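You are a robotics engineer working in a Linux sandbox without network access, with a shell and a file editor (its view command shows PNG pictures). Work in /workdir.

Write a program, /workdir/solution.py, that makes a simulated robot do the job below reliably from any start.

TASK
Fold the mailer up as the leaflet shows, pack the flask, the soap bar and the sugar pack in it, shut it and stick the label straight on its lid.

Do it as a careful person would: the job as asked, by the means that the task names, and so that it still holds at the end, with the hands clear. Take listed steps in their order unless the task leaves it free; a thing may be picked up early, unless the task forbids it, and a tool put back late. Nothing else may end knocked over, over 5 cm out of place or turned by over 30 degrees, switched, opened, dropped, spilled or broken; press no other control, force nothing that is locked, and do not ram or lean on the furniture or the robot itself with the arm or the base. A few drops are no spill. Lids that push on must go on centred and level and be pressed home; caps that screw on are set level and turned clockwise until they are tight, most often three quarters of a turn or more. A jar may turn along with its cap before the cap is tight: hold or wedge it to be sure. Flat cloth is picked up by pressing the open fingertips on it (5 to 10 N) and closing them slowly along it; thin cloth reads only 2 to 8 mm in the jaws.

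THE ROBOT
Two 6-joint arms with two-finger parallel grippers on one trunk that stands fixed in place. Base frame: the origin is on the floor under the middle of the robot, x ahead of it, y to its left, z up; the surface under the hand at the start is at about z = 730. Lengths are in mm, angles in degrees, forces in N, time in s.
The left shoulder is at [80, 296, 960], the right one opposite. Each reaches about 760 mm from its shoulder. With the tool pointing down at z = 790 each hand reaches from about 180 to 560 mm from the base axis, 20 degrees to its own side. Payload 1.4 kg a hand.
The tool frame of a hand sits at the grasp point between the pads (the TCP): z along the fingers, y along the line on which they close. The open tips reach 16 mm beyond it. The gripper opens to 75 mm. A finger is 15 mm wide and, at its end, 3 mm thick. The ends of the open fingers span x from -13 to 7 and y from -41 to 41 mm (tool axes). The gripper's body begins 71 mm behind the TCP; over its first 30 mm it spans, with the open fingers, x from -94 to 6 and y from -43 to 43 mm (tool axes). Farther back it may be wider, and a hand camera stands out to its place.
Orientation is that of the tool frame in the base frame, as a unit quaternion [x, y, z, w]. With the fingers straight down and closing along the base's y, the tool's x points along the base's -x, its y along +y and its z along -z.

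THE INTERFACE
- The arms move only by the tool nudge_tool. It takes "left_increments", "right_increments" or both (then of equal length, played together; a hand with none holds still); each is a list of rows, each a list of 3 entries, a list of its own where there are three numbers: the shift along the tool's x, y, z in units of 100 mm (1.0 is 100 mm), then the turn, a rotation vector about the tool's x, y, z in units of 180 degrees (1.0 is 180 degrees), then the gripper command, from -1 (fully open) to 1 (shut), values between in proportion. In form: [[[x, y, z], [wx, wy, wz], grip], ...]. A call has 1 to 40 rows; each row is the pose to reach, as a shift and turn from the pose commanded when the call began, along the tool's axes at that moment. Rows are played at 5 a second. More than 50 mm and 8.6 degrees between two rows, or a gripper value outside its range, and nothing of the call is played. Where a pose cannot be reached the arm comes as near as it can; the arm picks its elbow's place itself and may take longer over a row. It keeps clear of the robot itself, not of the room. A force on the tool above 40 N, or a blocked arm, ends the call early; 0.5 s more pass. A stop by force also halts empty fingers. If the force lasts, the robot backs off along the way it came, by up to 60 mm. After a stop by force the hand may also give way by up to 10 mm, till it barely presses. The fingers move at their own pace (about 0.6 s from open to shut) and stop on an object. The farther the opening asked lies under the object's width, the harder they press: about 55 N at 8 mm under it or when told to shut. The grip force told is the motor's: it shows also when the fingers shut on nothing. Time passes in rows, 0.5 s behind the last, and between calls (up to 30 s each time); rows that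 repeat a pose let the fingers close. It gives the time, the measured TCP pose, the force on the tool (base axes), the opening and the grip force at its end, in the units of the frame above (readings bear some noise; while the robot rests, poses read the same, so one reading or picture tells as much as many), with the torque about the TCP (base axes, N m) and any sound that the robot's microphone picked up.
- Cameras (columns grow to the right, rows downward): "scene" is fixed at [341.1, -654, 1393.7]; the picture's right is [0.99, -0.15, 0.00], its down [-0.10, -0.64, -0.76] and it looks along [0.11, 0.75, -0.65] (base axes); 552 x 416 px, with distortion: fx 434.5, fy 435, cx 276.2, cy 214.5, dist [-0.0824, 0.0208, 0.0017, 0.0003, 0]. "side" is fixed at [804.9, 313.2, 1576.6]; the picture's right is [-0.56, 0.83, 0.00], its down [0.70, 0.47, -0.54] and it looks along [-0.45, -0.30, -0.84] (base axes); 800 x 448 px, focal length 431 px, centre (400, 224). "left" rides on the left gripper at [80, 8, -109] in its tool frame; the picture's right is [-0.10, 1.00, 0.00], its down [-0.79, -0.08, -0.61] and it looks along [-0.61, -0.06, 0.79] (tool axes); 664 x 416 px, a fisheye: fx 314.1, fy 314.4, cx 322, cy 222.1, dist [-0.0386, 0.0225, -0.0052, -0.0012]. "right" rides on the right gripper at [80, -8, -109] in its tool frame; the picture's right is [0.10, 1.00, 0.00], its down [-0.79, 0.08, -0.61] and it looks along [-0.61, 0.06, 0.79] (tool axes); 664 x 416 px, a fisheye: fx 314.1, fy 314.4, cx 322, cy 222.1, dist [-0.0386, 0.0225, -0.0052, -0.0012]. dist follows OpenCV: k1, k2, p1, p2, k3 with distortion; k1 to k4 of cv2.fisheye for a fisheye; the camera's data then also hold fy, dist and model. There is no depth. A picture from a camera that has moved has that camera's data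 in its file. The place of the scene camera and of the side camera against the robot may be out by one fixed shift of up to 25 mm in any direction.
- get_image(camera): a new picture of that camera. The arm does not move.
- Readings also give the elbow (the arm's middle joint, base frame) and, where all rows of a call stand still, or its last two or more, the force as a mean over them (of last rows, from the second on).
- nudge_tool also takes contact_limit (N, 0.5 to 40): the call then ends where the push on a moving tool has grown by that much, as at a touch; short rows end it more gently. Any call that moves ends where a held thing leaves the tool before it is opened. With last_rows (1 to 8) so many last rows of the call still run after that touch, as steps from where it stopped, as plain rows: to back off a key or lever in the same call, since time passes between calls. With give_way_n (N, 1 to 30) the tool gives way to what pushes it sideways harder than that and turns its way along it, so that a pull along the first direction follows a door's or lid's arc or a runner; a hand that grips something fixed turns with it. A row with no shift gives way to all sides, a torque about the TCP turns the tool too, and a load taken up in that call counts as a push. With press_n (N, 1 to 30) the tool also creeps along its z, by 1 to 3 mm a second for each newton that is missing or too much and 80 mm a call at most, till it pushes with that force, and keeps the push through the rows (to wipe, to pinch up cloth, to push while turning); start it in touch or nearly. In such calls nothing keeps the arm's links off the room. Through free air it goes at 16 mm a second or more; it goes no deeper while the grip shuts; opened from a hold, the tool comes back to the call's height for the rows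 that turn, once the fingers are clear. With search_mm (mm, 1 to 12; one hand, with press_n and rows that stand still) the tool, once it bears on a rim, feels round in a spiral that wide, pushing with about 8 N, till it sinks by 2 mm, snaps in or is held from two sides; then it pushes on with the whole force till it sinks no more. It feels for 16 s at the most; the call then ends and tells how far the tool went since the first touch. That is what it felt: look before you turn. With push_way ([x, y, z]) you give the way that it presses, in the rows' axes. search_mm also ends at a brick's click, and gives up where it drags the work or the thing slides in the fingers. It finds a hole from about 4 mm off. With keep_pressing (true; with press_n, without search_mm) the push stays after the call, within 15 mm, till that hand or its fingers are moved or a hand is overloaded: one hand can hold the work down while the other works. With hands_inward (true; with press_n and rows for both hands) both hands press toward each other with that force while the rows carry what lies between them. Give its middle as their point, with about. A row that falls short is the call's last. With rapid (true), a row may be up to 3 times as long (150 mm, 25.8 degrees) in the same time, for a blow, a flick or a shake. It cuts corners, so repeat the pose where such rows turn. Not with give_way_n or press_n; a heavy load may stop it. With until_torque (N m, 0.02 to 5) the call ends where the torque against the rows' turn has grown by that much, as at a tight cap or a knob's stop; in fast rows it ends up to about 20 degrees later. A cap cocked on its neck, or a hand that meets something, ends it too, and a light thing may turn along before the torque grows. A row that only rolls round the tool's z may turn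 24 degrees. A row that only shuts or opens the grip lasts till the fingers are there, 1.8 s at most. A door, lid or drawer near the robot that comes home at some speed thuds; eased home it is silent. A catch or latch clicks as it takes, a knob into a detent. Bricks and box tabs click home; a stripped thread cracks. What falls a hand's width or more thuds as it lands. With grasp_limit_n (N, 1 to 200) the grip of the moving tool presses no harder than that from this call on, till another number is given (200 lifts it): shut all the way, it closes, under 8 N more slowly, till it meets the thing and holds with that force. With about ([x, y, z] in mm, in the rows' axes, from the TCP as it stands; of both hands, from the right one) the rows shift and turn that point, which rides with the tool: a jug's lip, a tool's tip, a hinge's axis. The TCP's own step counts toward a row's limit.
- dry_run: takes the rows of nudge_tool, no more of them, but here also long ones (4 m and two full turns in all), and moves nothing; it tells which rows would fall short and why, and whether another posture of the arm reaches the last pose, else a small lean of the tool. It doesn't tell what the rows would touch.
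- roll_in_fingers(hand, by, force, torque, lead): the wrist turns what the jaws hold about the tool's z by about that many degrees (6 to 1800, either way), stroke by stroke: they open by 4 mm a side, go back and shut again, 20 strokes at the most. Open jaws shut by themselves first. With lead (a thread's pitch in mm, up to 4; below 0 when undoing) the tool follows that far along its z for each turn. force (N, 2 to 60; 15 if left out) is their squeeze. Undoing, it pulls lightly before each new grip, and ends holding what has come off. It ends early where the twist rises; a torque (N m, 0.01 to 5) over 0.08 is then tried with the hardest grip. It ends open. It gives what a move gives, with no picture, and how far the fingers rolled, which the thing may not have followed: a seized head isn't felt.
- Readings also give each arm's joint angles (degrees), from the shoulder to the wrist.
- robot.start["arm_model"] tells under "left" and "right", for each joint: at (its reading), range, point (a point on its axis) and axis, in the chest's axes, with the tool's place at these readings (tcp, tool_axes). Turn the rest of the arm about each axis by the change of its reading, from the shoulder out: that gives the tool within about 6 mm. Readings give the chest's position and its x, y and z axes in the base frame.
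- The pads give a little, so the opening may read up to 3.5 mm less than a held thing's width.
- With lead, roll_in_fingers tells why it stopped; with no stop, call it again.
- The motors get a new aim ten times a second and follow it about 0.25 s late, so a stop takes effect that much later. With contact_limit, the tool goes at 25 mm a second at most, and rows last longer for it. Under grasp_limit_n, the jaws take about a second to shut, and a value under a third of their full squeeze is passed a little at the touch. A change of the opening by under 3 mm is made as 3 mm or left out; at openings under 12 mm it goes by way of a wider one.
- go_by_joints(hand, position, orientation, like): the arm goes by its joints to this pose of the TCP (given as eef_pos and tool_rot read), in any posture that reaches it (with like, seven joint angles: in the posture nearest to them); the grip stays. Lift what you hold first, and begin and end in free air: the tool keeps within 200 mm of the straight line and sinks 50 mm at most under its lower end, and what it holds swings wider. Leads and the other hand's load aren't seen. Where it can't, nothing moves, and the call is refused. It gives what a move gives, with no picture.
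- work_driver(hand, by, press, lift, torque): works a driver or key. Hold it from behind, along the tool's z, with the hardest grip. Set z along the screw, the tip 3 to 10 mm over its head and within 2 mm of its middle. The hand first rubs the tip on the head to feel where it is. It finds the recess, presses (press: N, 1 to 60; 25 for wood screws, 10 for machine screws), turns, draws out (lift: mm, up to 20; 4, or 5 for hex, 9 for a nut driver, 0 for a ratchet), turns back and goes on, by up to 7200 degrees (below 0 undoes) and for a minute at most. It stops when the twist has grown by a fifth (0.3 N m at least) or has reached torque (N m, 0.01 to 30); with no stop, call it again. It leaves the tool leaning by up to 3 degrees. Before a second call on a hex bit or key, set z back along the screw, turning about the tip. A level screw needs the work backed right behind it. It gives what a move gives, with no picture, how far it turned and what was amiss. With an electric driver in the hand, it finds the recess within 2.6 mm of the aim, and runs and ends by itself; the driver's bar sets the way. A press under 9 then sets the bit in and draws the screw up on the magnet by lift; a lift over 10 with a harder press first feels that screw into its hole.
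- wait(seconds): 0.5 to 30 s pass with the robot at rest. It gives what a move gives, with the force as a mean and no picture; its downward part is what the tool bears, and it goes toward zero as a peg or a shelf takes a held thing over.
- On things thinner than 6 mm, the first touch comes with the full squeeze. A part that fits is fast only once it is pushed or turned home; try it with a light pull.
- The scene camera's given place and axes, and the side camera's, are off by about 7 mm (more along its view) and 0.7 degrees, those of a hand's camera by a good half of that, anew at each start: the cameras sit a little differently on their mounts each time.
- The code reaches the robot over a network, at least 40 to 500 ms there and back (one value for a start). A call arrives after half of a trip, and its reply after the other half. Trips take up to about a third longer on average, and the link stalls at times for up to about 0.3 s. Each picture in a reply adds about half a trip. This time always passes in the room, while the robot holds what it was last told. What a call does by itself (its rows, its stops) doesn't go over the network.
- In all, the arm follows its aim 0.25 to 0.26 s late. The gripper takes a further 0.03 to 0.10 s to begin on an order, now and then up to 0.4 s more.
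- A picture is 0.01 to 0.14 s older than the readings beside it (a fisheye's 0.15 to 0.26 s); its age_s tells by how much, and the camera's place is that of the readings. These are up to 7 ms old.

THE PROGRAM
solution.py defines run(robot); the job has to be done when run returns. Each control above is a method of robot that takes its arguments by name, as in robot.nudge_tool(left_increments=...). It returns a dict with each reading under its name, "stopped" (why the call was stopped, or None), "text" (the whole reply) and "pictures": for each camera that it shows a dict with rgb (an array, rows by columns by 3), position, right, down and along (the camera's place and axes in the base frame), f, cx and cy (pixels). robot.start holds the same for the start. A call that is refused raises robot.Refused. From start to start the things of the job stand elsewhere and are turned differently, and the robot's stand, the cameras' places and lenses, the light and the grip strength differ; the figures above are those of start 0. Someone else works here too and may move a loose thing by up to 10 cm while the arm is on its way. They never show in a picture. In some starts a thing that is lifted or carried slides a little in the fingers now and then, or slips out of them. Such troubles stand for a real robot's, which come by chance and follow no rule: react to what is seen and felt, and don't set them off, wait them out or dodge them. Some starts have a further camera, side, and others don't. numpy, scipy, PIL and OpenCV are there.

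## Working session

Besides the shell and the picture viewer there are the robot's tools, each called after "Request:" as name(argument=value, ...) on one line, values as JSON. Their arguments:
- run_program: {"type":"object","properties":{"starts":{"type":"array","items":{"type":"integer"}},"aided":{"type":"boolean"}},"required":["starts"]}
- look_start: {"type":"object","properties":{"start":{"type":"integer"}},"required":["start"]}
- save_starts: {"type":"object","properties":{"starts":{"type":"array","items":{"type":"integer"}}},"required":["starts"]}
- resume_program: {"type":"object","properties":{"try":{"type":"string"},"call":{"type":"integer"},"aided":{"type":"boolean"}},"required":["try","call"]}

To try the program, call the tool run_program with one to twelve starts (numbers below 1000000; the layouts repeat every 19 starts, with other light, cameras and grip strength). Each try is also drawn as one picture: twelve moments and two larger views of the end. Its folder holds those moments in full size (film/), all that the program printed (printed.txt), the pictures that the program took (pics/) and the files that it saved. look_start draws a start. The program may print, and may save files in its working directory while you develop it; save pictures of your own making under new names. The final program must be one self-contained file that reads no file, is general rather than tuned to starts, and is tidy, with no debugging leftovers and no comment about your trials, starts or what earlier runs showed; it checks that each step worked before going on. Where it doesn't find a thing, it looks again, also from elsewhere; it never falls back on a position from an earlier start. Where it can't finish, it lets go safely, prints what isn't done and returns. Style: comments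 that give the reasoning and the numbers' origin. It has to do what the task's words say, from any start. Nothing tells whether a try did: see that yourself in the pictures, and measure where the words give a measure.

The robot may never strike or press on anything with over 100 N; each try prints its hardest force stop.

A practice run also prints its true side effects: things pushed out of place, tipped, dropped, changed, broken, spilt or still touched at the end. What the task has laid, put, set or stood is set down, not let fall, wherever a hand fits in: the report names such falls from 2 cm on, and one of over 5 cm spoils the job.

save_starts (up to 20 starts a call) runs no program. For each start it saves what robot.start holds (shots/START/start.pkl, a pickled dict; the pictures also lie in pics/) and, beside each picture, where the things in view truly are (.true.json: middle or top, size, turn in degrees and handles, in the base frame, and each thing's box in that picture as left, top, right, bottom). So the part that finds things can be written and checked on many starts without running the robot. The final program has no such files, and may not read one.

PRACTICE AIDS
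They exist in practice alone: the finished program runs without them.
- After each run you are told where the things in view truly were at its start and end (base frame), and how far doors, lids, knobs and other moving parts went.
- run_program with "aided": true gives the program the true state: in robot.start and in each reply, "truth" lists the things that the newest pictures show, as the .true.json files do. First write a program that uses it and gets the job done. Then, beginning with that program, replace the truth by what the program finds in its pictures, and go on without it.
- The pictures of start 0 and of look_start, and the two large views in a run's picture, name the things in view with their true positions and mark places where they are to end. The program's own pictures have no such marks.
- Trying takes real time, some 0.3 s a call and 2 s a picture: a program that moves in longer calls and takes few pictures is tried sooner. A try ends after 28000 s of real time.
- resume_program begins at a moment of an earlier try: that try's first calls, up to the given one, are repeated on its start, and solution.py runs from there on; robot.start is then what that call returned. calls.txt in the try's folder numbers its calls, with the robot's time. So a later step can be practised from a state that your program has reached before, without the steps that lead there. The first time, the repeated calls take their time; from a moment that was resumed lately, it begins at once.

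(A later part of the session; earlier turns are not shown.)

```bash
cd /workdir && python3 tools/lg.py 61
```

```text
[421] the right ears (30,) 0.47
[423] look right 201 402 [394 5 -91] {} M380,3,732 -91 bw=87 fw=80 lbe=90 lfe=99 liw=10 low=27 lwt=54 rbe=93 rfe=98 riw=14 row=30 rwt=52
[424] r [126 -19 63][82 -19 62] f0.0 
[425] r [122 -5 42][78 -6 42] f0.0 
[426] r [121 9 24][77 9 24] f0.0 
[427] r [100 11 24][98 11 24] f55.7 rbe=90 rfe=91
[428] l [-88 30 23][-118 30 23] f0.0 
[429] l [-88 -34 88][-119 -34 88] f0.1 
[430] r [100 9 24][98 9 24] f55.8 M380,3,731 -91
[430] MARK held
[430] the left side (20, -20) 0.58
[432] look left 222 395 [395 9 -91] {} 
[433] l [-181 -18 78][-224 -18 18] f0.1 
[434] l [-116 -22 83][-159 -22 21] f0.2 liw=21 low=47 lwt=72
[435] l [-100 -22 88][-142 -22 26] f0.1 liw=23 low=49 lwt=75
[436] l [-91 -20 91][-129 -21 37] f0.7 M380,3,732 -91 low=55 lwt=71
[437] l [-82 -19 88][-118 -20 43] f0.6 M380,3,731 -91 liw=20 low=72 lwt=63
[438] l [-74 -22 78][-104 -23 41] f0.6 M378,2,731 -90 low=89 lwt=61
[439] l [-65 -21 62][-106 -21 31] f0.1 lfe=96 liw=36 lwt=71
[440] l [-68 -21 41][-104 -21 29] f0.7 M377,1,731 -89 fw=82 lfe=89 liw=61 lwt=77 rbe=92
[441] l [-82 -22 33][-101 -22 31] f1.9 M376,1,731 -89 liw=88
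[442] l [-87 -21 32][-101 -22 32] f26.4 liw=98 lwt=74
[442] MARK rolled
[443] r [104 8 19][101 8 19] f14.2 bw=91 liw=102 lwt=72 rfe=93
[444] r [104 6 6][101 6 6] f9.9 liw=104
[444] MARK drawn
[445] l [-91 -21 32][-100 -22 32] f17.5 M377,1,731 -89 liw=110 lwt=70
[446] l [-92 -22 27][-101 -22 26] f18.3 liw=101 lwt=79
[447] ODD ['heard: click, click']
[447] l [-94 -24 19][-104 -25 19] f17.9 fw=86
[448] ODD ['stopped in row 3 (left hand): the force on the tool passed its limit a']
[448]   File "solution.py", line 1265, in experiment
    b.go('left', pose(-8 * UP) @ L, opening=[11], push=-5 * UP, hold=5)
  File "solution.py", line 724, in send
    raise Stopped(f'the {hand} hand was stopped ({stopped or "out of reach"})')
<run_path>.Stopped: the left hand was stopped (stopped in row 3 (left hand): the force on the tool passed its limit at 40 N (the readings are from aft
[448] MARK end
```

```bash
cd /workdir
python3 - <<'EOF'
import sys; sys.path.insert(0,'tools')
from lib import *
S=states(58)
for n in range(441,448):
    st,ex,r,nm,kw=S[n]; q=np.array(r['right_joint angles'])[[0,1,3,4,5,6]]
    print(n, r['right_force'], (ex['right']['told']-q).round(1), r['stopped'])
for n in (456,457):
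    st,ex,r,nm,kw=S[n]; q=np.array(r['right_joint angles'])[[0,1,3,4,5,6]]; print(n,(S[n+1][1]['right']['told']-q).round(1))
print(states(61)[448][2]['stopped']); print([k for k in states(61)[447][2]])
EOF
```

```text
441 [-2.5, -2.2, 7.0] [ 0.   1.9  0.3  3.5 -1.1 -0.3] None
442 [-2.1, -1.8, 6.1] [ 0.   1.9  0.3  3.5 -1.1 -0.3] None
443 [-0.1, 0.0, 0.5] [ 0.1  1.9  0.3  3.5 -1.3 -0.3] stopped in row 7 (left hand): the held thing left the tool; the commanded pose is now the measured one
444 [0.2, -0.1, 0.0] [ 0.1  1.9  0.3  3.6 -1.3 -0.3] None
445 [0.6, 0.6, -0.3] [ 0.1  1.9  0.3  3.6 -1.2 -0.3] stopped in row 6 (left hand): the held thing left the tool; the commanded pose is now the measured one
446 [0.0, 0.8, -1.1] [ 0.1  1.9  0.3  3.6 -1.2 -0.3] None
447 [0.1, 0.4, -1.0] [ 0.1  1.9  0.3  3.5 -1.2 -0.3] None
456 [-0.3  0.1 -0.7  2.7 -0.4 -0.5]
457 [ 0.3  1.8 -1.2  5.6 -0.8  0.3]
stopped in row 3 (left hand): the force on the tool passed its limit at 40 N (the readings are from after the stop); the commanded pose is now the measured one
['stopped', 'text', 'time', 'left_eef_pos', 'left_tool_rot', 'left_force', 'left_mean force', 'left_moment', 'left_grip_width', 'left_grip_force', 'left_joint angles', 'left_elbow', 'right_eef_pos', 'right_tool_rot', 'right_force', 'right_mean force', 'right_moment', 'right_grip_width', 'right_grip_force', 'right_joint angles', 'right_elbow', "left joints allow a turn about the tool's z of", 'chest position', 'chest axes', 'heard', 'truth', 'pictures']
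```

```bash
cd /workdir && python3 tools/lg.py 60 342 353; grep "^\[351\]" runs/060*/log.txt; cat tools/lib.py tools/mock.py
```

```text
[342] look left 183 274 [359 9 -93] {'front': 92} M348,7,732 -93 fw=82 lbe=100 rbe=100 riw=40
[342] the front panel ('left', -28, 1, 30, 30) 0.85
[344] look left 181 274 [359 9 -93] {} 
[345] l [29 -76 40][29 -2 40] f0.0 
[346] l [31 -75 23][31 0 23] f0.0 
[347] l [33 -73 6][32 2 6] f0.0 M348,7,731 -93
[348] l [30 -74 4][30 1 4] f0.0 
[349] l [30 -69 4][29 0 3] f0.1 M347,7,731 -93
[350] l [31 -60 41][31 5 5] f0.0 M347,6,731 -93 fw=98
[351] l [32 -32 21][31 -7 5] f5.3 M348,6,731 -93 fw=138 lfe=-4 rfe=-4
[353] l [30 -86 29][30 -15 5] f0.0 M348,7,731 -93 fw=83 lfe=-0 rfe=-0
[351] l [ 31.6 -31.8  21.1][31.3 -7.2  5. ] f5.3 M[348.0, 6.0, 731.0] -93.0 t0 fw=138.2 lbe=100.5 lfe=-4.4 rbe=100.2 rfe=-4.4 riw=39.6 rwt=1.0
import pickle,sys,json,glob,os
import numpy as np
np.set_printoptions(precision=2,suppress=True,linewidth=170)
def _load(*names):
    for n in names: exec(compile(open(f'/workdir/src/{n}.py').read(),f'/workdir/src/{n}.py','exec'),globals())
_load(*open('/workdir/src/ORDER').read().split())
def log(run):
    return pickle.load(open(glob.glob(f'/workdir/runs/{run:03d}_*/log.pkl')[0],'rb'))
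def save(im,name='a'): cv2.imwrite(f'/workdir/v/{name}.png',np.ascontiguousarray(im[...,::-1] if im.ndim==3 else im))
def sheet(ims,n):
    h=max(i.shape[0] for i in ims); w=max(i.shape[1] for i in ims)
    ims=[np.pad(i,((0,h-i.shape[0]),(0,w-i.shape[1]),(0,0))) for i in ims]
    ims+=[ims[0]*0]*(-len(ims)%n)
    return np.vstack([np.hstack(ims[i:i+n]) for i in range(0,len(ims),n)])
def bot_from(run,mark):
    def build(o):
        if isinstance(o,tuple) and len(o)==3 and isinstance(o[0],str) and o[0]=='OBJ':
            x=object.__new__(globals()[o[1]]); x.__dict__.update({k:build(v) for k,v in o[2].items()}); return x
        if isinstance(o,dict): return {k:build(v) for k,v in o.items()}
        return o
    b=build(pickle.load(open(glob.glob(f'/workdir/runs/{run:03d}_*/mark_{mark}.pkl')[0],'rb'))[1]); b.tracker.arms=b.arms; return b
def set_state(b,ex):
    b.tracker.x=ex['x'].copy()
    for h in HANDS:
        a=b.arms[h]; a.q=ex[h]['q']; a.way=ex[h]['way']; a.errors=ex['x'][b.tracker.block[h]]
def up(b):
    b.__class__=globals().get('Packer',Folder); b.things=getattr(b,'things',{})
    for a in b.arms.values(): a.straight=a.chain(STRAIGHT); a.push=getattr(a,'push',np.zeros(6))
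    return b
def why(b,hand,T,opening=0,beside=None,card=None,tip=None):
    a=b.arms[hand]; q=a.solve(T,0); read,true=b.posture(hand,T,opening,tip); free=true[2*len(ROUGH_FINGER):]
    v=dict(joint=a.leeway(q),plat=np.min(np.maximum(read[:,0]-168,read[:,2]-900)-read[:,3]),table=np.min(free[:,2]-free[:,3])-738)
    if beside is not None: v.update(guard=distance(read,beside[0])-35,arms=distance(true,beside[1])-15)
    if card is not None: v['card']=np.min(card.query(free[:,:3])[0]-free[:,3]-4)
    for n,t in b.things.items(): v[n[:5]]=np.min(t.distance(true[:,:3])-true[:,3]-8)
    return f"{hand[0]} q{q.round().astype(int)} "+' '.join(f'{k}={x:.0f}' for k,x in v.items() if x<30)
def nearest(b,hand,T,opening,angles=None,n=3):
    """which panels are nearest to which part of the hand (tool coords)"""
    true=b.posture(hand,T,opening)[1]; out=[]
    for name in PANELS:
        pts=card_points(b.tracker.M,{**b.tracker.angles,**(angles or {})},[name]); dd=cKDTree(pts).query(true[:,:3])[0]-true[:,3]-1.5; k=dd.argmin()
        out.append((dd[k],name,apply(inv(T),true[k,:3]).round().astype(int).tolist()))
    return ' '.join(f'{nm}:{d:.0f}{p}' for d,nm,p in sorted(out)[:n])
def states(run):
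    """(call, true angles, extras, reply) after each call"""
    L=log(run); n0=int(open(glob.glob(f'/workdir/runs/{run:03d}_*/solution.py')[0]).read().split('\nN0 = ')[-1].split('\n')[0]); st={}; out={}
    names={'mailer front wall': 'front', 'mailer back wall': 'back', 'mailer lid': 'lid', 'mailer tuck flap': 'tuck'}
    for s in HANDS: names.update({f'mailer {s} {a}': f'{s} {c}' for a, c in (('inner wall', 'inner'), ('outer wall', 'outer'), ('wall top', 'top'), ('front ear', 'front ear'), ('back ear', 'back ear'), ('lid wing', 'wing'))})
    for i,(nm,kw,r,ex) in enumerate(L):
        for t in r.get('truth') or []:
            if t['name'] in names: st[names[t['name']]]=t['now']
        out[n0+i]=(dict(st),ex,r,nm,kw)
    return out
"""kinematic dry run of solution.py: prints reach failures and clearance violations"""
import os,sys,pickle,glob,time,json,numpy as np
os.makedirs('/tmp/mock',exist_ok=True); os.chdir('/tmp/mock')
g={'__name__':'sol','MOCK':True}; exec(compile(open('/workdir/solution.py').read(),'solution.py','exec'),g)
n=sys.argv[1] if len(sys.argv)>1 else 12
st=pickle.load(open(f'/workdir/shots/{n}/start.pkl','rb'))
st['truth']=[t for f in glob.glob(f'/workdir/shots/{n}/pics/*.true.json') for t in json.load(open(f))['things']]
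class R:
    start=st; Refused=Exception
    def reply(s):
        r={k:v for k,v in st.items() if k not in('pictures','arm_model','truth')}; r['text']=''
        for h,a in s.d.bot.arms.items():
            r[h+'_joint angles']=np.insert(a.goal,2,0); r[h+'_grip_width']=a.opening
        return r
    def nudge_tool(s,**k): return s.reply()
    def wait(s,**k): return s.reply()
    def go_by_joints(s,**k): return s.reply()
    def get_image(s,camera): return dict(text='',stopped=None,pictures={camera:st['pictures'][camera]})
g['Tracker'].observe=lambda s,n,p,*a,**k:(setattr(p,'fit',(999,999,0,np.zeros(6))),999)[1]
follow=g['Bot'].follow
def line():
    import inspect
    return [f'{f.function}:{f.lineno}' for f in inspect.stack() if f.filename=='solution.py' and f.function not in('go','went','creep')][:2]
def checked(s,hand,joints,openings,**k):
    a=s.arms[hand]; lag=a.lag.copy(); follow(s,hand,joints,openings,**k); o=s.posture(g['other'](hand)); worst={}
    for i in list(range(0,len(joints),2))+[-1]:
        read=g['balls'](a,joints[i]+a.push,openings[i]); true=g['placed'](a,joints[i],openings[i])[1]; x=true[2*len(g['ROUGH_FINGER']):]
        v={'arms':g['distance'](true,o[1])-15,'guard':g['distance'](read,o[0])-35,'plat':np.min(np.maximum(read[:,0]-168,read[:,2]-900)-read[:,3]),'table':np.min(x[:,2]-x[:,3])-738,'joint':a.leeway(joints[i])}
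        for kk,x in v.items(): worst[kk]=min(worst.get(kk,1e9),x)
    bad={kk:round(x) for kk,x in worst.items() if x<-0.5}
    if bad: d.say('BAD',hand,line(),bad)
g['Bot'].follow=checked
r=R(); d=g['Dev'](r); r.d=d; t=time.time()
try: g['experiment'](d); msg=f"mock ok, calls {d.n-g['N0']}, {time.time()-t:.0f} s"
except Exception:
    import traceback; msg='\n'.join([l[:170] for l in traceback.format_exc().split('\n') if '~' not in l and '^' not in l][-8:])
d.txt.flush(); print(*[l[:170] for l in open('log.txt').read().split('\n') if l and 'look' not in l and 'MARK' not in l and '] l [' not in l and '] r [' not in l],msg,sep='\n')
```

```bash
cd /workdir && python3 - <<'EOF'
p='src/bot.py'; s=open(p).read()
old=s[s.index("        if stopped or 'out of reach' in self.reply['text']:"):s.index("        if done < len(table):")]
new='''        if stopped or 'out of reach' in self.reply['text']:
            idle = self.arms[other(hand)]
            kept = [*idle.told, idle.opening]
            for one in (arm, idle) if stopped else (arm,):
                one.told, one.adrift = one.q, True      # the robot now holds the poses that it has got to
            # Card that slides along the pads also counts as a thing that has left the tool.
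            if carrying or 'left the tool' not in stopped:
                arm.goal, arm.push, idle.push = arm.q, np.zeros(6), np.zeros(6)
                raise Stopped(f'the {hand} hand was stopped ({stopped or "out of reach"})')
            if idle.push.any():
                self.send(idle.hand, [kept])
            done -= 1
'''
s=s.replace(old,new)
s=s.replace("""        self.reply = reply
        for arm""","""        self.reply = reply
        self.clicks += str(reply.get('heard')).count('click')
        for arm""")
s=s.replace("""        self.things = {}            # name: Block
""","""        self.things = {}            # name: Block
        self.clicks = 0
""")
open(p,'w').write(s)
p='src/fold.py'; s=open(p).read()
old=s[s.index("    def ears_pose("):s.index("    # ------------------------------------------------------------ rolling a side")]
new='''    def side_pose(self, side, Y, Z, pitch):
        """The jaws astride the box's side, with their tips at this place."""
        return self.at([SIDES[side] * 100, Y, Z], upright(-90, pitch))

    def hold_back_ear(self, side):
        """Take over the back wall by this ear. The fingertips stand on the floor and keep the box from sliding."""
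        def rating(pitch):
            T = self.side_pose(side, 16, 6, pitch)
            return self.rate(side, [(T @ pose([0, 0, -90]), 44), (T, 44)], self.posture(other(side)), [self.card()] * 2)

        pitch, = self.choose([(35,), (30,), (25,)], rating, f'the {side} back ear')
        self.pinch(side, lambda: self.side_pose(side, 16, 6, pitch), 44, back=90, push=-10 * UP)
        self.let_go(other(side), 30, 90)
        return pitch

    def draw_down(self, side, wall, pitch):
        """Push an ear's end down to the floor, which draws its wall upright."""
        Y = {'front': -16, 'back': 22}[wall]
        self.go(side, self.here(side))
        self.go(side, self.here(side), self.side_pose(side, Y, 30, pitch), opening=[30, 30], speed=8)
        self.go(side, self.here(side), opening=[0], speed=10, grasp_limit_n=25, hold=4)
        self.go(side, self.side_pose(side, Y, 24, pitch), push=-16 * UP, hold=5)

'''
s=s.replace(old,new)
s=s.replace("def pinch(self, hand, place, opening=40, force=55, back=65, aside=0):","def pinch(self, hand, place, opening=40, force=55, back=65, aside=0, push=None):")
s=s.replace("""        self.go(hand, T, opening=[0], grasp_limit_n=force, speed=10, hold=4)
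""","""        if push is not None:
            self.go(hand, T, push=push / 3)
        self.go(hand, T, opening=[0], grasp_limit_n=force, speed=10, hold=4, push=push)
""")
s=s.replace("""        T = self.arms[hand].true_pose(self.arms[hand].goal, 0)
        self.go(hand, T, opening=[opening], speed=10)""","""        T = self.here(hand)
        if self.arms[hand].push.any():
            self.go(hand, T)
        self.go(hand, T, opening=[opening], speed=10)""")
s=s.replace("((86, 34), (106, 32)), ((95, 32), (105, 32)))","((86, 38), (106, 36)), ((99.9, 38), (100, 38)))")
s=s.replace("speed=6, grasp_limit_n=30, push=-3 * UP if k > 5 else None)","speed=6, grasp_limit_n=200, push=-3 * UP if k > 5 else None)")
open(p,'w').write(s)
p='src/bot.py'; s=open(p).read()
s=s.replace("""    def go(self, hand, *path""","""    def here(self, hand):
        return self.arms[hand].true_pose(self.arms[hand].goal, 0)

    def go(self, hand, *path""").replace("path = [arm.true_pose(arm.goal, 0), *path]","path = [self.here(hand), *path]")
open(p,'w').write(s)
p='exp/common.py'; s=open(p).read()
s=s.replace("b.things = getattr(b, 'things', {})","b.things = getattr(b, 'things', {}); b.clicks = getattr(b, 'clicks', 0)")
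open(p,'w').write(s)
EOF
cat > exp/h2.py <<'EOF'
def seat(b, h):
    L = b.here(h); n = b.clicks
    b.go(h, L, opening=[7.5], grasp_limit_n=200, hold=5)
    for f in (8, 14, 20, 26):
        if b.clicks < n + 2: b.go(h, L, push=-f * UP, hold=5)
    b.go(h, L)
def experiment(d):
    aid(); b = upgrade(d.restore()); d.verbose = True
    pitch = b.hold_back_ear('right'); d.mark('held')
    b.roll('left'); d.mark('rolled')
    b.go('left', b.here('left'), opening=[5.5], hold=4)
    b.draw_down('right', 'front', pitch); d.mark('drawn')
    seat(b, 'left'); d.mark('seated')
    b.go('left', b.here('left'), opening=[30], hold=5); b.go('left', b.here('left'), opening=[0], hold=5); b.go('left', b.here('left'), push=-10 * UP)
    b.let_go('right', 30, 90)
    b.roll('right'); d.mark('rolled2'); seat(b, 'right')
    for h in HANDS: b.let_go(h, 30, 90); b.park(h); b.look(h, 5)
    b.look('scene')
EOF
python3 tools/build.py h2 57 back; python3 tools/mock.py 12 | tail -8
```

```text
resume 057_start12 call 421
[421] the right back ear (25,) 0.4
[431] the left side (20, -20) 0.93
[460] the right side (20, -20) 1.0
mock ok, calls 67, 5 s
```

Request:
resume_program(try="057_start12", call=421, aided=true)

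```text
start 12: the program ran to its end; ended at 1239 s after 67 calls; force stops 0; side effects: none; picture: runs/062_start12/film.png
truly, at the start (base frame, mm): mailer middle [333.0, 29.0, 731.0], turned -96.0 degrees; flask middle [311.0, 352.0, 740.0], turned 73.0 degrees; mailer inside top [337.0, 28.0, 733.0], turned -96.0 degrees; soap bar middle [614.0, 364.0, 740.0], turned 105.0 degrees; sugar pack middle [465.0, 290.0, 740.0], turned -25.0 degrees; label middle [519.0, -341.0, 805.0], turned -88.0 degrees; mailer left inner wall middle [355.0, 231.0, 731.0], turned to 0.0 degrees (shut 90.0, open 0.0); mailer right front ear middle [231.0, -87.0, 731.0], turned to -0.0 degrees (shut 90.0, open 0.0); mailer right outer wall middle [318.0, -106.0, 731.0], turned to -0.0 degrees (shut 90.0, open 0.0); mailer front wall middle [243.0, 38.0, 731.0], turned to 0.0 degrees (shut 90.0, open 0.0); mailer left wall top middle [351.0, 197.0, 731.0], turned to 0.0 degrees (shut 90.0, open 0.0); mailer right wall top middle [315.0, -140.0, 731.0], turned to 0.0 degrees (shut 90.0, open 0.0); mailer right inner wall middle [311.0, -174.0, 731.0], turned to 0.0 degrees (shut 90.0, open 0.0); mailer left outer wall middle [347.0, 163.0, 731.0], turned to -0.0 degrees (shut 90.0, open 0.0); mailer right back ear middle [408.0, -106.0, 731.0], turned to 0.0 degrees (shut 90.0, open 0.0); mailer back wall middle [423.0, 19.0, 731.0], turned to -0.0 degrees (shut 90.0, open 0.0)
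truly, at the end (base frame, mm): mailer middle [374.0, 4.0, 731.0], turned -91.0 degrees; flask middle [311.0, 352.0, 740.0], turned 73.0 degrees; mailer inside top [378.0, 4.0, 733.0], turned -91.0 degrees; soap bar middle [614.0, 364.0, 740.0], turned 105.0 degrees; sugar pack middle [465.0, 290.0, 740.0], turned -25.0 degrees; label middle [519.0, -341.0, 805.0], turned -88.0 degrees; mailer left lid wing middle [451.0, 117.0, 852.0], turned to 0.5 degrees (shut 90.0, open 0.0); mailer right lid wing middle [446.0, -113.0, 852.0], turned to -0.9 degrees (shut 90.0, open 0.0); mailer left wall top middle [377.0, 104.0, 795.0], turned to 78.9 degrees (shut 90.0, open 0.0); mailer right wall top middle [372.0, -96.0, 795.0], turned to 79.3 degrees (shut 90.0, open 0.0); mailer left outer wall middle [377.0, 107.0, 763.0], turned to 89.7 degrees (shut 90.0, open 0.0); mailer left inner wall middle [377.0, 100.0, 765.0], turned to 100.3 degrees (shut 90.0, open 0.0); label feeder middle [578.0, -338.0, 767.0], turned -88.0 degrees; mailer right front ear middle [340.0, -96.0, 762.0], turned to 89.5 degrees (shut 90.0, open 0.0); mailer right outer wall middle [372.0, -100.0, 763.0], turned to 89.6 degrees (shut 90.0, open 0.0); mailer left back ear middle [413.0, 103.0, 765.0], turned to 89.8 degrees (shut 90.0, open 0.0)
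truly, parts that move: mailer left inner wall turns from 90 (shut) to 0 (open) degrees: 0 at the start, 0 to 109.9 on the way, 100.3 at the end; mailer right front ear turns from 90 (shut) to 0 (open) degrees: -0 at the start, -0 to 98.4 on the way, 89.5 at the end; mailer right outer wall turns from 90 (shut) to 0 (open) degrees: -0 at the start, -0 to 89.7 on the way, 89.6 at the end; mailer front wall turns from 90 (shut) to 0 (open) degrees: 0 at the start, 0 to 91.2 on the way, 90.2 at the end; mailer left wall top turns from 90 (shut) to 0 (open) degrees: 0 at the start, 0 to 78.9 on the way, 78.9 at the end; mailer right wall top turns from 90 (shut) to 0 (open) degrees: 0 at the start, 0 to 85.9 on the way, 79.3 at the end; mailer right inner wall turns from 90 (shut) to 0 (open) degrees: 0 at the start, 0 to 102 on the way, 99.9 at the end; mailer left outer wall turns from 90 (shut) to 0 (open) degrees: -0 at the start, -0 to 90.4 on the way, 89.7 at the end
```

```bash
cd /workdir && python3 tools/lg.py 62 426
```

```text
[426] r [121 12 10][77 12 9] f0.3 row=9
[427] r [121 12 9][77 11 8] f0.2 M381,3,732 -91 row=7
[428] r [100 10 6][98 10 6] f56.4 M381,3,731 -91 rbe=90 rfe=89 row=16
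[429] l [-101 28 25][-103 28 25] f56.4 
[430] l [-87 31 26][-118 31 26] f0.0 
[431] l [-86 -31 92][-117 -32 92] f0.0 
[431] MARK held
[431] the left side (20, -20) 0.93
[433] look left 222 396 [397 9 -91] {} 
[434] l [-180 -19 80][-223 -19 19] f0.0 
[435] l [-117 -21 83][-160 -22 22] f0.0 liw=21 low=46 lwt=71
[436] l [-100 -21 88][-142 -21 26] f0.0 liw=23 low=48 lwt=75
[437] l [-92 -19 91][-130 -20 38] f0.6 low=54 lwt=71
[438] l [-82 -19 88][-118 -19 43] f0.2 liw=19 low=73 lwt=63
[439] l [-75 -20 79][-106 -20 42] f0.6 M380,3,731 -90 low=88 lwt=61
[440] l [-64 -19 63][-105 -20 32] f0.7 liw=30 low=90 lwt=71
[441] l [-68 -19 43][-104 -19 30] f1.2 lfe=94 liw=66 lwt=69
[442] l [-85 -20 36][-103 -20 34] f2.6 M379,2,731 -90 lfe=89 liw=97 rbe=91 rfe=91
[443] l [-93 -20 35][-101 -20 35] f55.9 M379,2,731 -89 fw=82 liw=110 lwt=70
[443] MARK rolled
[444] l [-93 -20 35][-102 -20 35] f34.3 
[445] r [104 10 6][102 10 6] f56.1 
[446] r [118 -17 28][88 -17 27] f0.1 M377,2,732 -90 bw=82
[447] r [104 -18 28][101 -18 28] f24.2 M376,4,732 -91 rfe=90
[448] r [104 -18 19][101 -18 19] f24.8 fw=91
[448] MARK drawn
[449] l [-94 -20 35][-104 -20 35] f13.2 
[450] l [-95 -22 34][-104 -22 34] f13.3 M376,4,731 -91
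[451] l [-96 -22 34][-105 -22 34] f13.3 
[452] l [-96 -23 33][-105 -23 33] f13.5 liw=108 lwt=72
[453] l [-96 -24 29][-105 -24 29] f20.3 liw=107 lwt=74
[454] l [-95 -21 30][-104 -21 30] f19.7 
[454] MARK seated
[455] l [-86 -22 34][-115 -22 34] f0.2 liw=105
[456] l [-96 -23 34][-104 -23 34] f55.8 M376,4,732 -91
[457] l [-96 -24 34][-105 -24 34] f56.4 M376,4,731 -91
[458] r [102 -14 20][99 -14 20] f24.3 
[459] r [116 -15 20][86 -15 20] f0.0 
[460] r [116 -53 107][86 -53 108] f0.0 
[460] the right side (20, -20) 1.0
[462] look right 241 438 [391 7 -90] {} M376,5,731 -91
[463] r [224 -24 19][181 -23 80] f0.0 
[464] r [163 -26 18][120 -25 79] f0.0 riw=30 row=45 rwt=68
[465] r [145 -24 24][102 -23 85] f0.1 row=48
[466] r [132 -21 37][94 -20 90] f0.1 M376,5,732 -91 row=53 rwt=65
[467] r [119 -20 43][84 -19 88] f0.3 riw=26 row=73 rwt=58
[468] r [107 -18 41][76 -18 78] f0.0 M376,5,731 -91 riw=24 row=90 rwt=55
[469] r [109 -20 29][68 -19 60] f0.1 riw=36 row=85 rwt=76
[470] r [106 -20 28][70 -20 40] f0.6 rbe=89 riw=54 row=88 rwt=85
[471] r [104 -20 32][86 -20 34] f1.4 M376,5,732 -91 riw=80
[472] r [103 -21 37][87 -20 38] f51.4 M376,5,734 -91 t1 lwt=76 riw=84
[472] MARK rolled2
[473] r [103 -20 37][88 -20 38] f48.4 riw=87 rwt=81
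[474] r [103 -21 36][88 -20 37] f45.2 M376,5,733 -91 t1 riw=89 rwt=80
[475] r [104 -22 35][89 -22 36] f41.7 M375,6,733 -91 t1 riw=92 rwt=78
[476] r [104 -25 31][95 -25 32] f34.2 M375,6,731 -91 riw=102 row=90
[477] r [104 -26 31][94 -26 31] f33.8 
[478] r [103 -22 32][94 -22 33] f34.4 M375,6,732 -91
[479] l [-99 -16 34][-107 -16 34] f56.3 
[480] l [-88 -15 35][-118 -15 35] f0.1 M375,5,732 -91 liw=102 lwt=77
[481] l [-86 -43 124][-116 -43 124] f0.0 M375,4,731 -91 rwt=80
[483] look left 285 383 [390 6 -91] {} M374,4,731 -91
[484] r [115 -20 33][85 -20 33] f0.1 liw=100 riw=100
[485] r [115 -46 124][85 -47 124] f0.3 
[487] look right 324 403 [388 7 -91] {} lwt=79
[488] look scene 305 465 [388 8 -91] {} 
[488] MARK end
```

```bash
cd /workdir && cat >> src/fold.py <<'EOF'

    def press_home(self, side):
        """Press on a rolled side's ridge, harder step by step, till its two tabs have clicked."""
        def place(bearing, lean, Z=66):
            return self.at([SIDES[side] * 99, -4, Z], upright(bearing, 0, lean * cos(bearing)))

        def rating(*option):
            return self.rate(side, [(place(*option), 0, TIP), (place(*option, 120), 0)], cards=[self.card()] * 2)

        option = self.choose([(bearing, lean) for lean in (8, 15) for bearing in (0, 180)], rating, f'the {side} ridge')
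        self.travel(side, place(*option, 120), 0)
        self.look(side, moved=3)
        T, before = place(*option), self.clicks
        self.creep(side, T, 36 * UP)
        for force in (8, 12, 16, 20, 25, 30):
            if self.clicks < before + 2:
                self.go(side, T, push=-force * UP, hold=4)
        self.go(side, T)
        self.go(side, place(*option, 120))
EOF
cat > exp/h3.py <<'EOF'
def experiment(d):
    aid(); b = upgrade(d.restore()); d.verbose = True
    for h in HANDS: b.press_home(h); b.park(h); b.look(h, 3)
    b.look('scene')
EOF
python3 tools/build.py h3 62 end; python3 tools/mock.py 12 | tail -8
```

```text
resume 062_start12 call 488
[488] the left ridge (180, 8) 1.0
[503] the right ridge (0, 8) 1.0
mock ok, calls 31, 3 s
```

Request:
resume_program(try="062_start12", call=488, aided=true)

```text
start 12: the program ran to its end; ended at 1289 s after 21 calls; force stops 0; side effects: none; picture: runs/063_start12/film.png
truly, at the start (base frame, mm): mailer middle [333.0, 29.0, 731.0], turned -96.0 degrees; flask middle [311.0, 352.0, 740.0], turned 73.0 degrees; mailer inside top [337.0, 28.0, 733.0], turned -96.0 degrees; soap bar middle [614.0, 364.0, 740.0], turned 105.0 degrees; sugar pack middle [465.0, 290.0, 740.0], turned -25.0 degrees; label middle [519.0, -341.0, 805.0], turned -88.0 degrees; mailer left inner wall middle [355.0, 231.0, 731.0], turned to 0.0 degrees (shut 90.0, open 0.0); mailer right front ear middle [231.0, -87.0, 731.0], turned to -0.0 degrees (shut 90.0, open 0.0); mailer right outer wall middle [318.0, -106.0, 731.0], turned to -0.0 degrees (shut 90.0, open 0.0); mailer front wall middle [243.0, 38.0, 731.0], turned to 0.0 degrees (shut 90.0, open 0.0); mailer left wall top middle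 [351.0, 197.0, 731.0], turned to 0.0 degrees (shut 90.0, open 0.0); mailer right wall top middle [315.0, -140.0, 731.0], turned to 0.0 degrees (shut 90.0, open 0.0); mailer right inner wall middle [311.0, -174.0, 731.0], turned to 0.0 degrees (shut 90.0, open 0.0); mailer left outer wall middle [347.0, 163.0, 731.0], turned to -0.0 degrees (shut 90.0, open 0.0); mailer right back ear middle [408.0, -106.0, 731.0], turned to 0.0 degrees (shut 90.0, open 0.0); mailer back wall middle [423.0, 19.0, 731.0], turned to -0.0 degrees (shut 90.0, open 0.0)
truly, at the end (base frame, mm): mailer middle [374.0, 4.0, 731.0], turned -91.0 degrees; flask middle [311.0, 352.0, 740.0], turned 73.0 degrees; mailer inside top [378.0, 4.0, 733.0], turned -91.0 degrees; soap bar middle [614.0, 364.0, 740.0], turned 105.0 degrees; sugar pack middle [465.0, 290.0, 740.0], turned -25.0 degrees; label middle [519.0, -341.0, 805.0], turned -88.0 degrees; mailer left lid wing middle [438.0, 118.0, 853.0], turned to 0.5 degrees (shut 90.0, open 0.0); mailer right lid wing middle [433.0, -113.0, 853.0], turned to -0.9 degrees (shut 90.0, open 0.0); mailer left wall top middle [376.0, 104.0, 795.0], turned to 80.3 degrees (shut 90.0, open 0.0); mailer right wall top middle [372.0, -96.0, 795.0], turned to 80.4 degrees (shut 90.0, open 0.0); mailer left outer wall middle [377.0, 107.0, 763.0], turned to 89.6 degrees (shut 90.0, open 0.0); label feeder middle [578.0, -338.0, 767.0], turned -88.0 degrees; mailer left inner wall middle [376.0, 100.0, 765.0], turned to 99.0 degrees (shut 90.0, open 0.0); mailer right front ear middle [339.0, -96.0, 762.0], turned to 89.5 degrees (shut 90.0, open 0.0); mailer right outer wall middle [372.0, -100.0, 763.0], turned to 89.6 degrees (shut 90.0, open 0.0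); mailer left back ear middle [410.0, 103.0, 762.0], turned to 89.5 degrees (shut 90.0, open 0.0)
truly, parts that move: mailer left inner wall turns from 90 (shut) to 0 (open) degrees: 0 at the start, 0 to 109.9 on the way, 99 at the end; mailer right front ear turns from 90 (shut) to 0 (open) degrees: -0 at the start, -0 to 98.4 on the way, 89.5 at the end; mailer right outer wall turns from 90 (shut) to 0 (open) degrees: -0 at the start, -0 to 89.7 on the way, 89.6 at the end; mailer front wall turns from 90 (shut) to 0 (open) degrees: 0 at the start, 0 to 91.2 on the way, 90.1 at the end; mailer left wall top turns from 90 (shut) to 0 (open) degrees: 0 at the start, 0 to 80.3 on the way, 80.3 at the end; mailer right wall top turns from 90 (shut) to 0 (open) degrees: 0 at the start, 0 to 85.9 on the way, 80.4 at the end; mailer right inner wall turns from 90 (shut) to 0 (open) degrees: 0 at the start, 0 to 102 on the way, 98.9 at the end; mailer left outer wall turns from 90 (shut) to 0 (open) degrees: -0 at the start, -0 to 90.4 on the way, 89.6 at the end
```

```bash
cd /workdir && python3 tools/lg.py 63; python3 tools/pics.py 63 left,right,scene 3 0.7
```

```text
[488] the left ridge (180, 8) 1.0
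[490] look left 125 306 [389 6 -91] {} M374,4,731 -91 bw=83 fw=90 lbe=90 lfe=90 liw=100 low=90 lwt=79
[491] l [-100 -8 103] f43.1 
[492] l [-96 -4 85] f43.4 
[493] l [-98 -6 69] f43.2 
[494] ODD ['heard: click, click']
[494] l [-98 -6 69] f43.6 bw=86
[495] l [-98 -5 69] f43.6 
[496] l [-97 -3 124] f43.1 
[498] look left 305 384 [389 5 -91] {} rfe=90 row=90 rwt=80
[498] the right ridge (0, 8) 1.0
[500] look right 0 289 [389 5 -91] {} rbe=90 riw=100
[501] r [102 -10 100] f43.4 
[502] r [102 -9 82] f43.3 
[503] r [97 -4 70] f43.3 
[504] ODD ['heard: click, click']
[504] r [97 -4 68] f43.2 bw=89
[505] r [97 -3 68] f43.0 
[506] r [97 -5 121] f43.3 
[508] look right 305 380 [389 7 -91] {} 
[509] look scene 297 446 [388 8 -91] {} 
[509] MARK end
5
```

View /workdir/v/a.png

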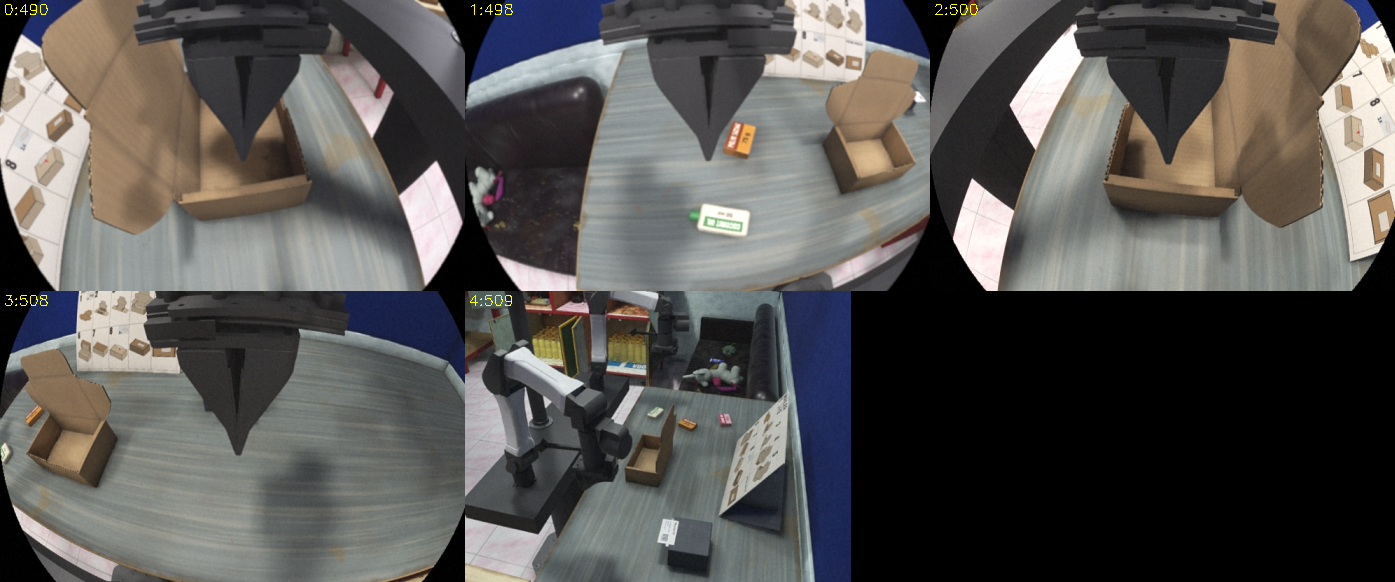

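```bash
cd /workdir
grep -n "def calibrate" -A28 old/*.py | head -60; ls shots/3 shots/3/pics; python3 - <<'EOF'
import sys; sys.path.insert(0,'tools')
from lib import *
ims=[]
for n in (1,4,7,9,14,17):
    st=pickle.load(open(f'shots/{n}/start.pkl','rb')); ims.append(cv2.resize(st['pictures']['scene']['rgb'],None,fx=0.8,fy=0.8,interpolation=cv2.INTER_AREA))
save(sheet(ims,3))
for n in range(19):
    st=pickle.load(open(f'shots/{n}/start.pkl','rb')); print(n,np.round(st['pictures']['scene']['position']),np.round(st['left_eef_pos']),np.round(st['right_eef_pos']),end=' | ' if n%2==0 else '\n')
EOF
```

```text
shots/3:
pics
start.pkl

shots/3/pics:
000_left.json
000_left.png
000_left.true.json
000_right.json
000_right.png
000_right.true.json
000_scene.json
000_scene.png
000_scene.true.json
000_side.json
000_side.png
000_side.true.json
0 [ 341. -654. 1394.] [319. 236. 942.] [267. -45. 943.] | 1 [ 623. -745. 1850.] [309. 249. 987.] [269. -55. 980.]
2 [ 701. -555. 1484.] [290. 320. 942.] [269.  -2. 944.] | 3 [ 328.  748. 1420.] [340. 205. 977.] [320. -89. 966.]
4 [ 154.  978. 1507.] [374. 212. 943.] [ 266. -453.  994.] | 5 [ 101. -746. 1374.] [346. 187. 944.] [ 310. -117.  944.]
6 [  35.  922. 1762.] [336. 208. 963.] [ 310. -123.  943.] | 7 [ 186. -660. 1505.] [238. 491. 969.] [325. -72. 943.]
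8 [ 346. 1145. 2056.] [364. 223. 943.] [320. -87. 944.] | 9 [ 725. -433. 1411.] [306. 460. 976.] [269.  16. 945.]
10 [  67. 1055. 1676.] [ 308.  324. 1023.] [268.  -8. 944.] | 11 [ 142.  697. 1459.] [ 287.  171. 1009.] [263. -61. 978.]
12 [  661. -1001.  1630.] [381. 350. 943.] [268. -45. 973.] | 13 [ 178. -745. 1391.] [309. 248. 971.] [323. -77. 944.]
14 [ 178. -596. 1329.] [238. 602. 947.] [269.  -6. 944.] | 15 [ 683. -917. 1632.] [293. 406. 942.] [266.  50. 944.]
16 [ 179. -733. 1476.] [308. 249. 992.] [270. -44. 989.] | 17 [  67. -935. 1512.] [314. 280. 999.] [268.  15. 944.]
18 [ 565. -450. 1508.] [261. 357. 980.] [269.  -9. 944.] | grep: old/*.py: No such file or directory
```

View /workdir/v/a.png

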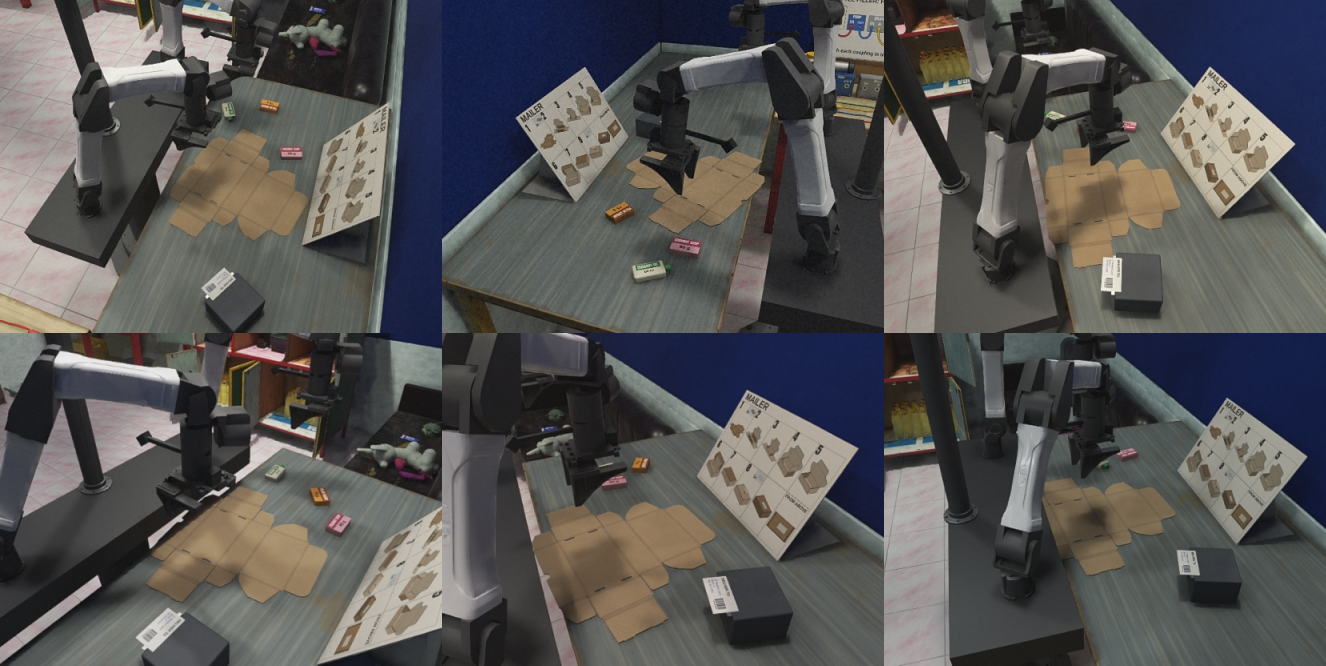

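```bash
cd /workdir && f=$(grep -rl "def calibrate" old exp | head -1); echo $f; grep -n "def calibrate" -A22 $f; python3 - <<'EOF'
import json,glob,numpy as np
for n in range(19):
    T={t['name']:t for f in glob.glob(f'shots/{n}/pics/*.true.json') for t in json.load(open(f))['things']}
    if n==0: print([k for k in T if not k.startswith('mailer ')]); [print({a:b for a,b in T[k].items() if a not in('box',)}) for k in ('flask','label','label feeder') if k in T]
    print(n,' '.join(f"{k[:2] if k!='label feeder' else 'fd'}({T[k]['centre'][0]:.0f},{T[k]['centre'][1]:.0f},{T[k]['yaw']:.0f})" for k in ('mailer','flask','soap bar','sugar pack','label','label feeder','leaflet') if k in T))
EOF
```

```text
['mailer', 'flask', 'soap bar', 'sugar pack', 'label']
{'name': 'flask', 'centre': [413.0, 320.0, 740.0], 'size': [93.0, 44.0, 20.0], 'yaw': -149.0, 'tilt': 0, 'foot_top_z': [730.0, 750.0]}
{'name': 'label', 'centre': [491.0, -295.0, 805.0], 'size': [85.0, 46.0, 0.0], 'yaw': -98.0, 'tilt': 0, 'foot_top_z': [805.0, 806.0]}
0 ma(371,35,-127) fl(413,320,-149) so(638,232,-177) su(545,276,113) la(491,-295,-98)
1 ma(359,7,-103) fl(289,307,-63) so(563,183,19) su(430,386,-178) la(481,-375,-118)
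2 ma(356,137,-130) fl(368,407,121) so(594,221,-85) su(521,373,175) la(368,-313,-117)
3 ma(279,22,-87) fl(273,367,125) so(460,218,-92) su(591,226,-151) la(549,-324,-121)
4 ma(370,-72,-112) fl(427,319,-148) so(370,218,-178) su(587,138,60) la(586,-353,-101)
5 ma(300,-69,-109) fl(366,363,14) so(527,206,-82) su(340,210,99) la(388,-403,-102)
6 ma(334,-68,-99) fl(465,206,-18) so(653,300,170) su(236,383,83) la(301,-401,-102)
7 ma(311,-53,-98) fl(297,385,133) so(556,238,155) su(401,263,10) la(304,-356,-110)
8 ma(236,-50,-100) fl(293,355,125) so(430,192,-173) su(452,344,125) la(375,-287,-125)
9 ma(243,152,-82) fl(220,512,95) so(499,383,90) su(399,474,-50) la(378,-180,-91)
10 ma(388,133,-85) fl(510,386,2) so(648,418,-75) su(582,526,-6) la(456,-204,-100)
11 ma(330,-24,-73) fl(256,361,-165) so(439,330,-91) su(508,229,16) la(283,-303,-111)
12 ma(333,29,-96) fl(311,352,73) so(614,364,105) su(465,290,-25) la(519,-341,-88)
13 ma(283,-17,-114) fl(287,398,-154) so(598,385,64) su(529,215,-71) la(279,-311,-106)
14 ma(293,25,-83) fl(424,407,-174) so(433,320,-9) su(551,390,-122) la(458,-243,-107)
15 ma(275,162,-84) fl(353,447,4) so(491,427,73) su(225,452,-96) la(243,-300,-65)
16 ma(297,-54,-94) fl(224,393,-83) so(386,279,-96) su(275,270,72) la(326,-383,-118)
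17 ma(272,58,-86) fl(428,362,-63) so(545,387,-166) su(405,496,137) la(462,-276,-110)
18 ma(319,78,-95) fl(308,396,-51) so(447,454,-7) su(563,371,5) la(403,-198,-64)
```

```bash
cd /workdir && cp -r src old/src7a && python3 - <<'EOF'
import json,glob,numpy as np,collections
R=collections.defaultdict(list)
for n in range(19):
    T={t['name']:t for f in glob.glob(f'shots/{n}/pics/*.true.json') for t in json.load(open(f))['things']}
    m=T['mailer']; 
    ax=[t['axis'] for k,t in T.items() if k in('mailer back wall','mailer lid','mailer tuck flap')]
    y=np.radians(m['yaw']); A=np.array([[np.cos(y),np.sin(y)],[-np.sin(y),np.cos(y)]])
    for k,t in T.items():
        if k.startswith('mailer '): R[k.replace('left ','').replace('right ','')].append([*np.abs(A@(np.array(t.get('centre',t.get('top'))[:2])-m['centre'][:2])),*sorted(t['size'])[::-1][:2]])
for k,v in R.items(): print(k,np.mean(v,0).round(1),len(v))
print(T['mailer'],T['mailer lid'])
EOF
```

```text
Traceback (most recent call last):
  File "<stdin>", line 9, in <module>
KeyError: 'size'
```

```bash
cd /workdir && python3 - <<'EOF'
import json,glob,numpy as np,collections
R=collections.defaultdict(list)
for n in range(19):
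    T={t['name']:t for f in glob.glob(f'shots/{n}/pics/*.true.json') for t in json.load(open(f))['things']}
    m=T['mailer']; 
    y=np.radians(m['yaw']); A=np.array([[np.cos(y),np.sin(y)],[-np.sin(y),np.cos(y)]])
    for k,t in T.items():
        if k.startswith('mailer ') and 'axis' in t: R[k.replace('left ','').replace('right ','')].append([x for f in t if f not in('axis',) and isinstance(t[f],list) and len(t[f])==3 for x in np.abs(A@(np.array(t[f][:2])-m['centre'][:2]))])
for k,v in R.items(): print(k,np.mean(v,0).round(1),len(v))
print(T['mailer'],T['mailer lid'])
EOF
```

```text
mailer outer wall [135.1   0.6 103.3   0.4] 34
mailer wall top [169.9   0.7 166.3   0.7] 34
mailer front ear [126.2  89.1  99.8  91.2] 27
mailer inner wall [204.1   0.9 173.1   0.7] 28
mailer back ear [126.1  89.2 100.   91.3] 27
mailer front wall [ 0.5 90.2  0.3 58.9] 17
mailer back wall [ 0.4 90.6  0.4 59.1] 15
mailer lid wing [115.6 180.4  92.2 178.1] 5
mailer lid [  0.3 179.7   0.5 122. ] 3Traceback (most recent call last):
  File "<stdin>", line 10, in <module>
KeyError: 'mailer lid'
```

```bash
cd /workdir && python3 - <<'EOF'
p='src/model.py'; s=open(p).read()
old=s[s.index("    panels = {\n        'floor'"):s.index("    for side, s in (('left', -1)")]
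new='''    panels = {
        'floor': Panel(None, 0, (0, 1), across([(103.3, -59), (103.3, 59)])),
        'front': Panel('floor', 59, (0, -1), across([(100.7, -59), (100.7, -122), (11, -122), (7.7, -114.3), (1, -111.1)])),
        'back': Panel('floor', 59, (0, 1), across([(100.7, 59), (100.7, 122)])),
        'lid': Panel('back', 122, (0, 1), across([(93.2, 122), (93.2, 237.3)])),
        'tuck': Panel('lid', 237.3, (0, 1), across([(88.3, 237.3), (88.3, 274.8), (85.6, 284.7), (78.4, 292), (68.4, 294.6)])),
    }
    ear = [(100.7, 62.3), (151.3, 62.3), (155.3, 66.2), (155.3, 104.2), (130.4, 118), (100.7, 119.8)]
    wing = [(93.2, 125), (99.2, 125.5), (111.1, 130.4), (129, 147.3), (146.6, 173.1), (146.6, 211.5), (93.2, 230.6)]
'''
s=s.replace(old,new)
s=s.replace("along([(103.3, 61), (167.5, 61)])","along([(103.3, 60.5), (166.3, 60.5)])").replace("along([(167.5, 57), (174, 56.8)])","along([(166.3, 56.5), (173.1, 56.4)])").replace("along([(174, 56.8), (236.8, 53.8)])","along([(173.1, 56.4), (235, 53.4)])")
s=s.replace("((95.8, 18.8), (95.8, 43.7), (100.3, 43.7), (100.3, 18.8))","((95, 18.6), (95, 43.4), (99.5, 43.4), (99.5, 18.6))")
open(p,'w').write(s)
EOF
cat > src/find.py <<'EOF'


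# ---------------------------------------------------------------- finding things

def plane(T, xs, ys):
    """A grid of base-frame points in the xy plane of pose T; its rows follow x, its columns y."""
    x, y = np.meshgrid(xs, ys, indexing='ij')
    return apply(T, np.stack([x, y, 0 * x], -1))


def find_blank(picture):
    """The flat blank's pose, and the share of it that is seen there: its outline is laid over
    the picture's warm colours, at every place and turn."""
    xs, ys, own = np.arange(-250, 1150, 6), np.arange(-800, 800, 6), np.arange(-330, 331, 6)
    colours, seen = picture.sample(plane(pose([0, 0, TABLE + CARD]), xs, ys), cv2.blur(picture.rgb, (3, 3)))
    red, green, blue = np.moveaxis(colours + 4.0, -1, 0)
    warmth = np.log(red / blue)
    card = (warmth > 0.25) & (warmth < 0.85) & (green > 1.1 * blue) & (red > green)
    votes = (seen * (green > 45) * np.where(card, 1, -1)).astype(np.float32)        # the dark arms have no vote
    best = 0, None
    for yaw in range(-180, 180, 3):
        grid = plane(pose(R=rot('z', -yaw)), own, own)
        shape = np.any([inside(panel.outline, grid) for panel in PANELS.values()], 0).astype(np.float32)
        template = 2 * shape - cv2.dilate(shape, np.ones((9, 9)))
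        scores = cv2.matchTemplate(votes, template, cv2.TM_CCORR) / np.abs(template).sum()
        i, j = np.unravel_index(scores.argmax(), scores.shape)
        if scores[i, j] > best[0]:
            best = scores[i, j], pose([xs[i] - own[0], ys[j] - own[0], TABLE], rot('z', yaw))
    return best
EOF
echo "base cam model arm shape track find bot fold" > src/ORDER
python3 - <<'EOF'
import sys,time; sys.path.insert(0,'tools')
from lib import *
t0=time.time()
for n in range(19):
    st=pickle.load(open(f'shots/{n}/start.pkl','rb')); m={t['name']:t for f in glob.glob(f'shots/{n}/pics/*.true.json') for t in json.load(open(f))['things']}['mailer']; o=[]
    for c in ('scene','left','right'):
        s,M=find_blank(Picture(st['pictures'][c])); o.append(f"{s:.2f} {np.hypot(*(M[:2,3]-m['centre'][:2])):.0f} {wrap(np.degrees(np.arctan2(M[1,0],M[0,0]))-m['yaw']):.0f}")
    print(n,' | '.join(o))
print(time.time()-t0)
EOF
```

```text
0 0.94 27 1 | 0.73 6 4 | 0.71 33 1
1 0.87 28 -2 | 0.18 28 -2 | 0.89 17 1
2 0.92 6 1 | 0.69 21 4 | 0.72 14 1
3 0.83 26 0 | 0.75 8 3 | 0.72 14 3
4 0.62 63 1 | 0.82 22 7 | 0.74 20 4
5 0.89 25 1 | 0.70 33 -5 | 0.75 12 -5
6 0.56 24 0 | 0.68 33 3 | 0.79 20 6
7 0.90 17 -1 | 0.72 9 2 | 0.78 17 -4
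8 0.53 36 1 | 0.55 32 -2 | 0.68 6 -2
9 0.88 25 -2 | 0.77 7 -2 | 0.70 26 1
10 0.87 10 1 | 0.74 12 1 | 0.61 17 1
11 0.81 28 -2 | 0.77 20 -2 | 0.84 13 1
12 0.92 19 0 | 0.70 22 0 | 0.85 20 3
13 0.89 30 0 | 0.84 17 -3 | 0.71 23 3
14 0.89 39 -1 | 0.56 44 -1 | 0.77 27 2
15 0.93 28 0 | 0.69 21 3 | 0.77 5 -3
16 0.91 6 1 | 0.80 32 4 | 0.82 14 -2
17 0.83 30 -1 | 0.70 22 -1 | 0.79 6 -4
18 0.88 23 -1 | 0.60 73 -124 | 0.78 14 2
58.54472208023071
```

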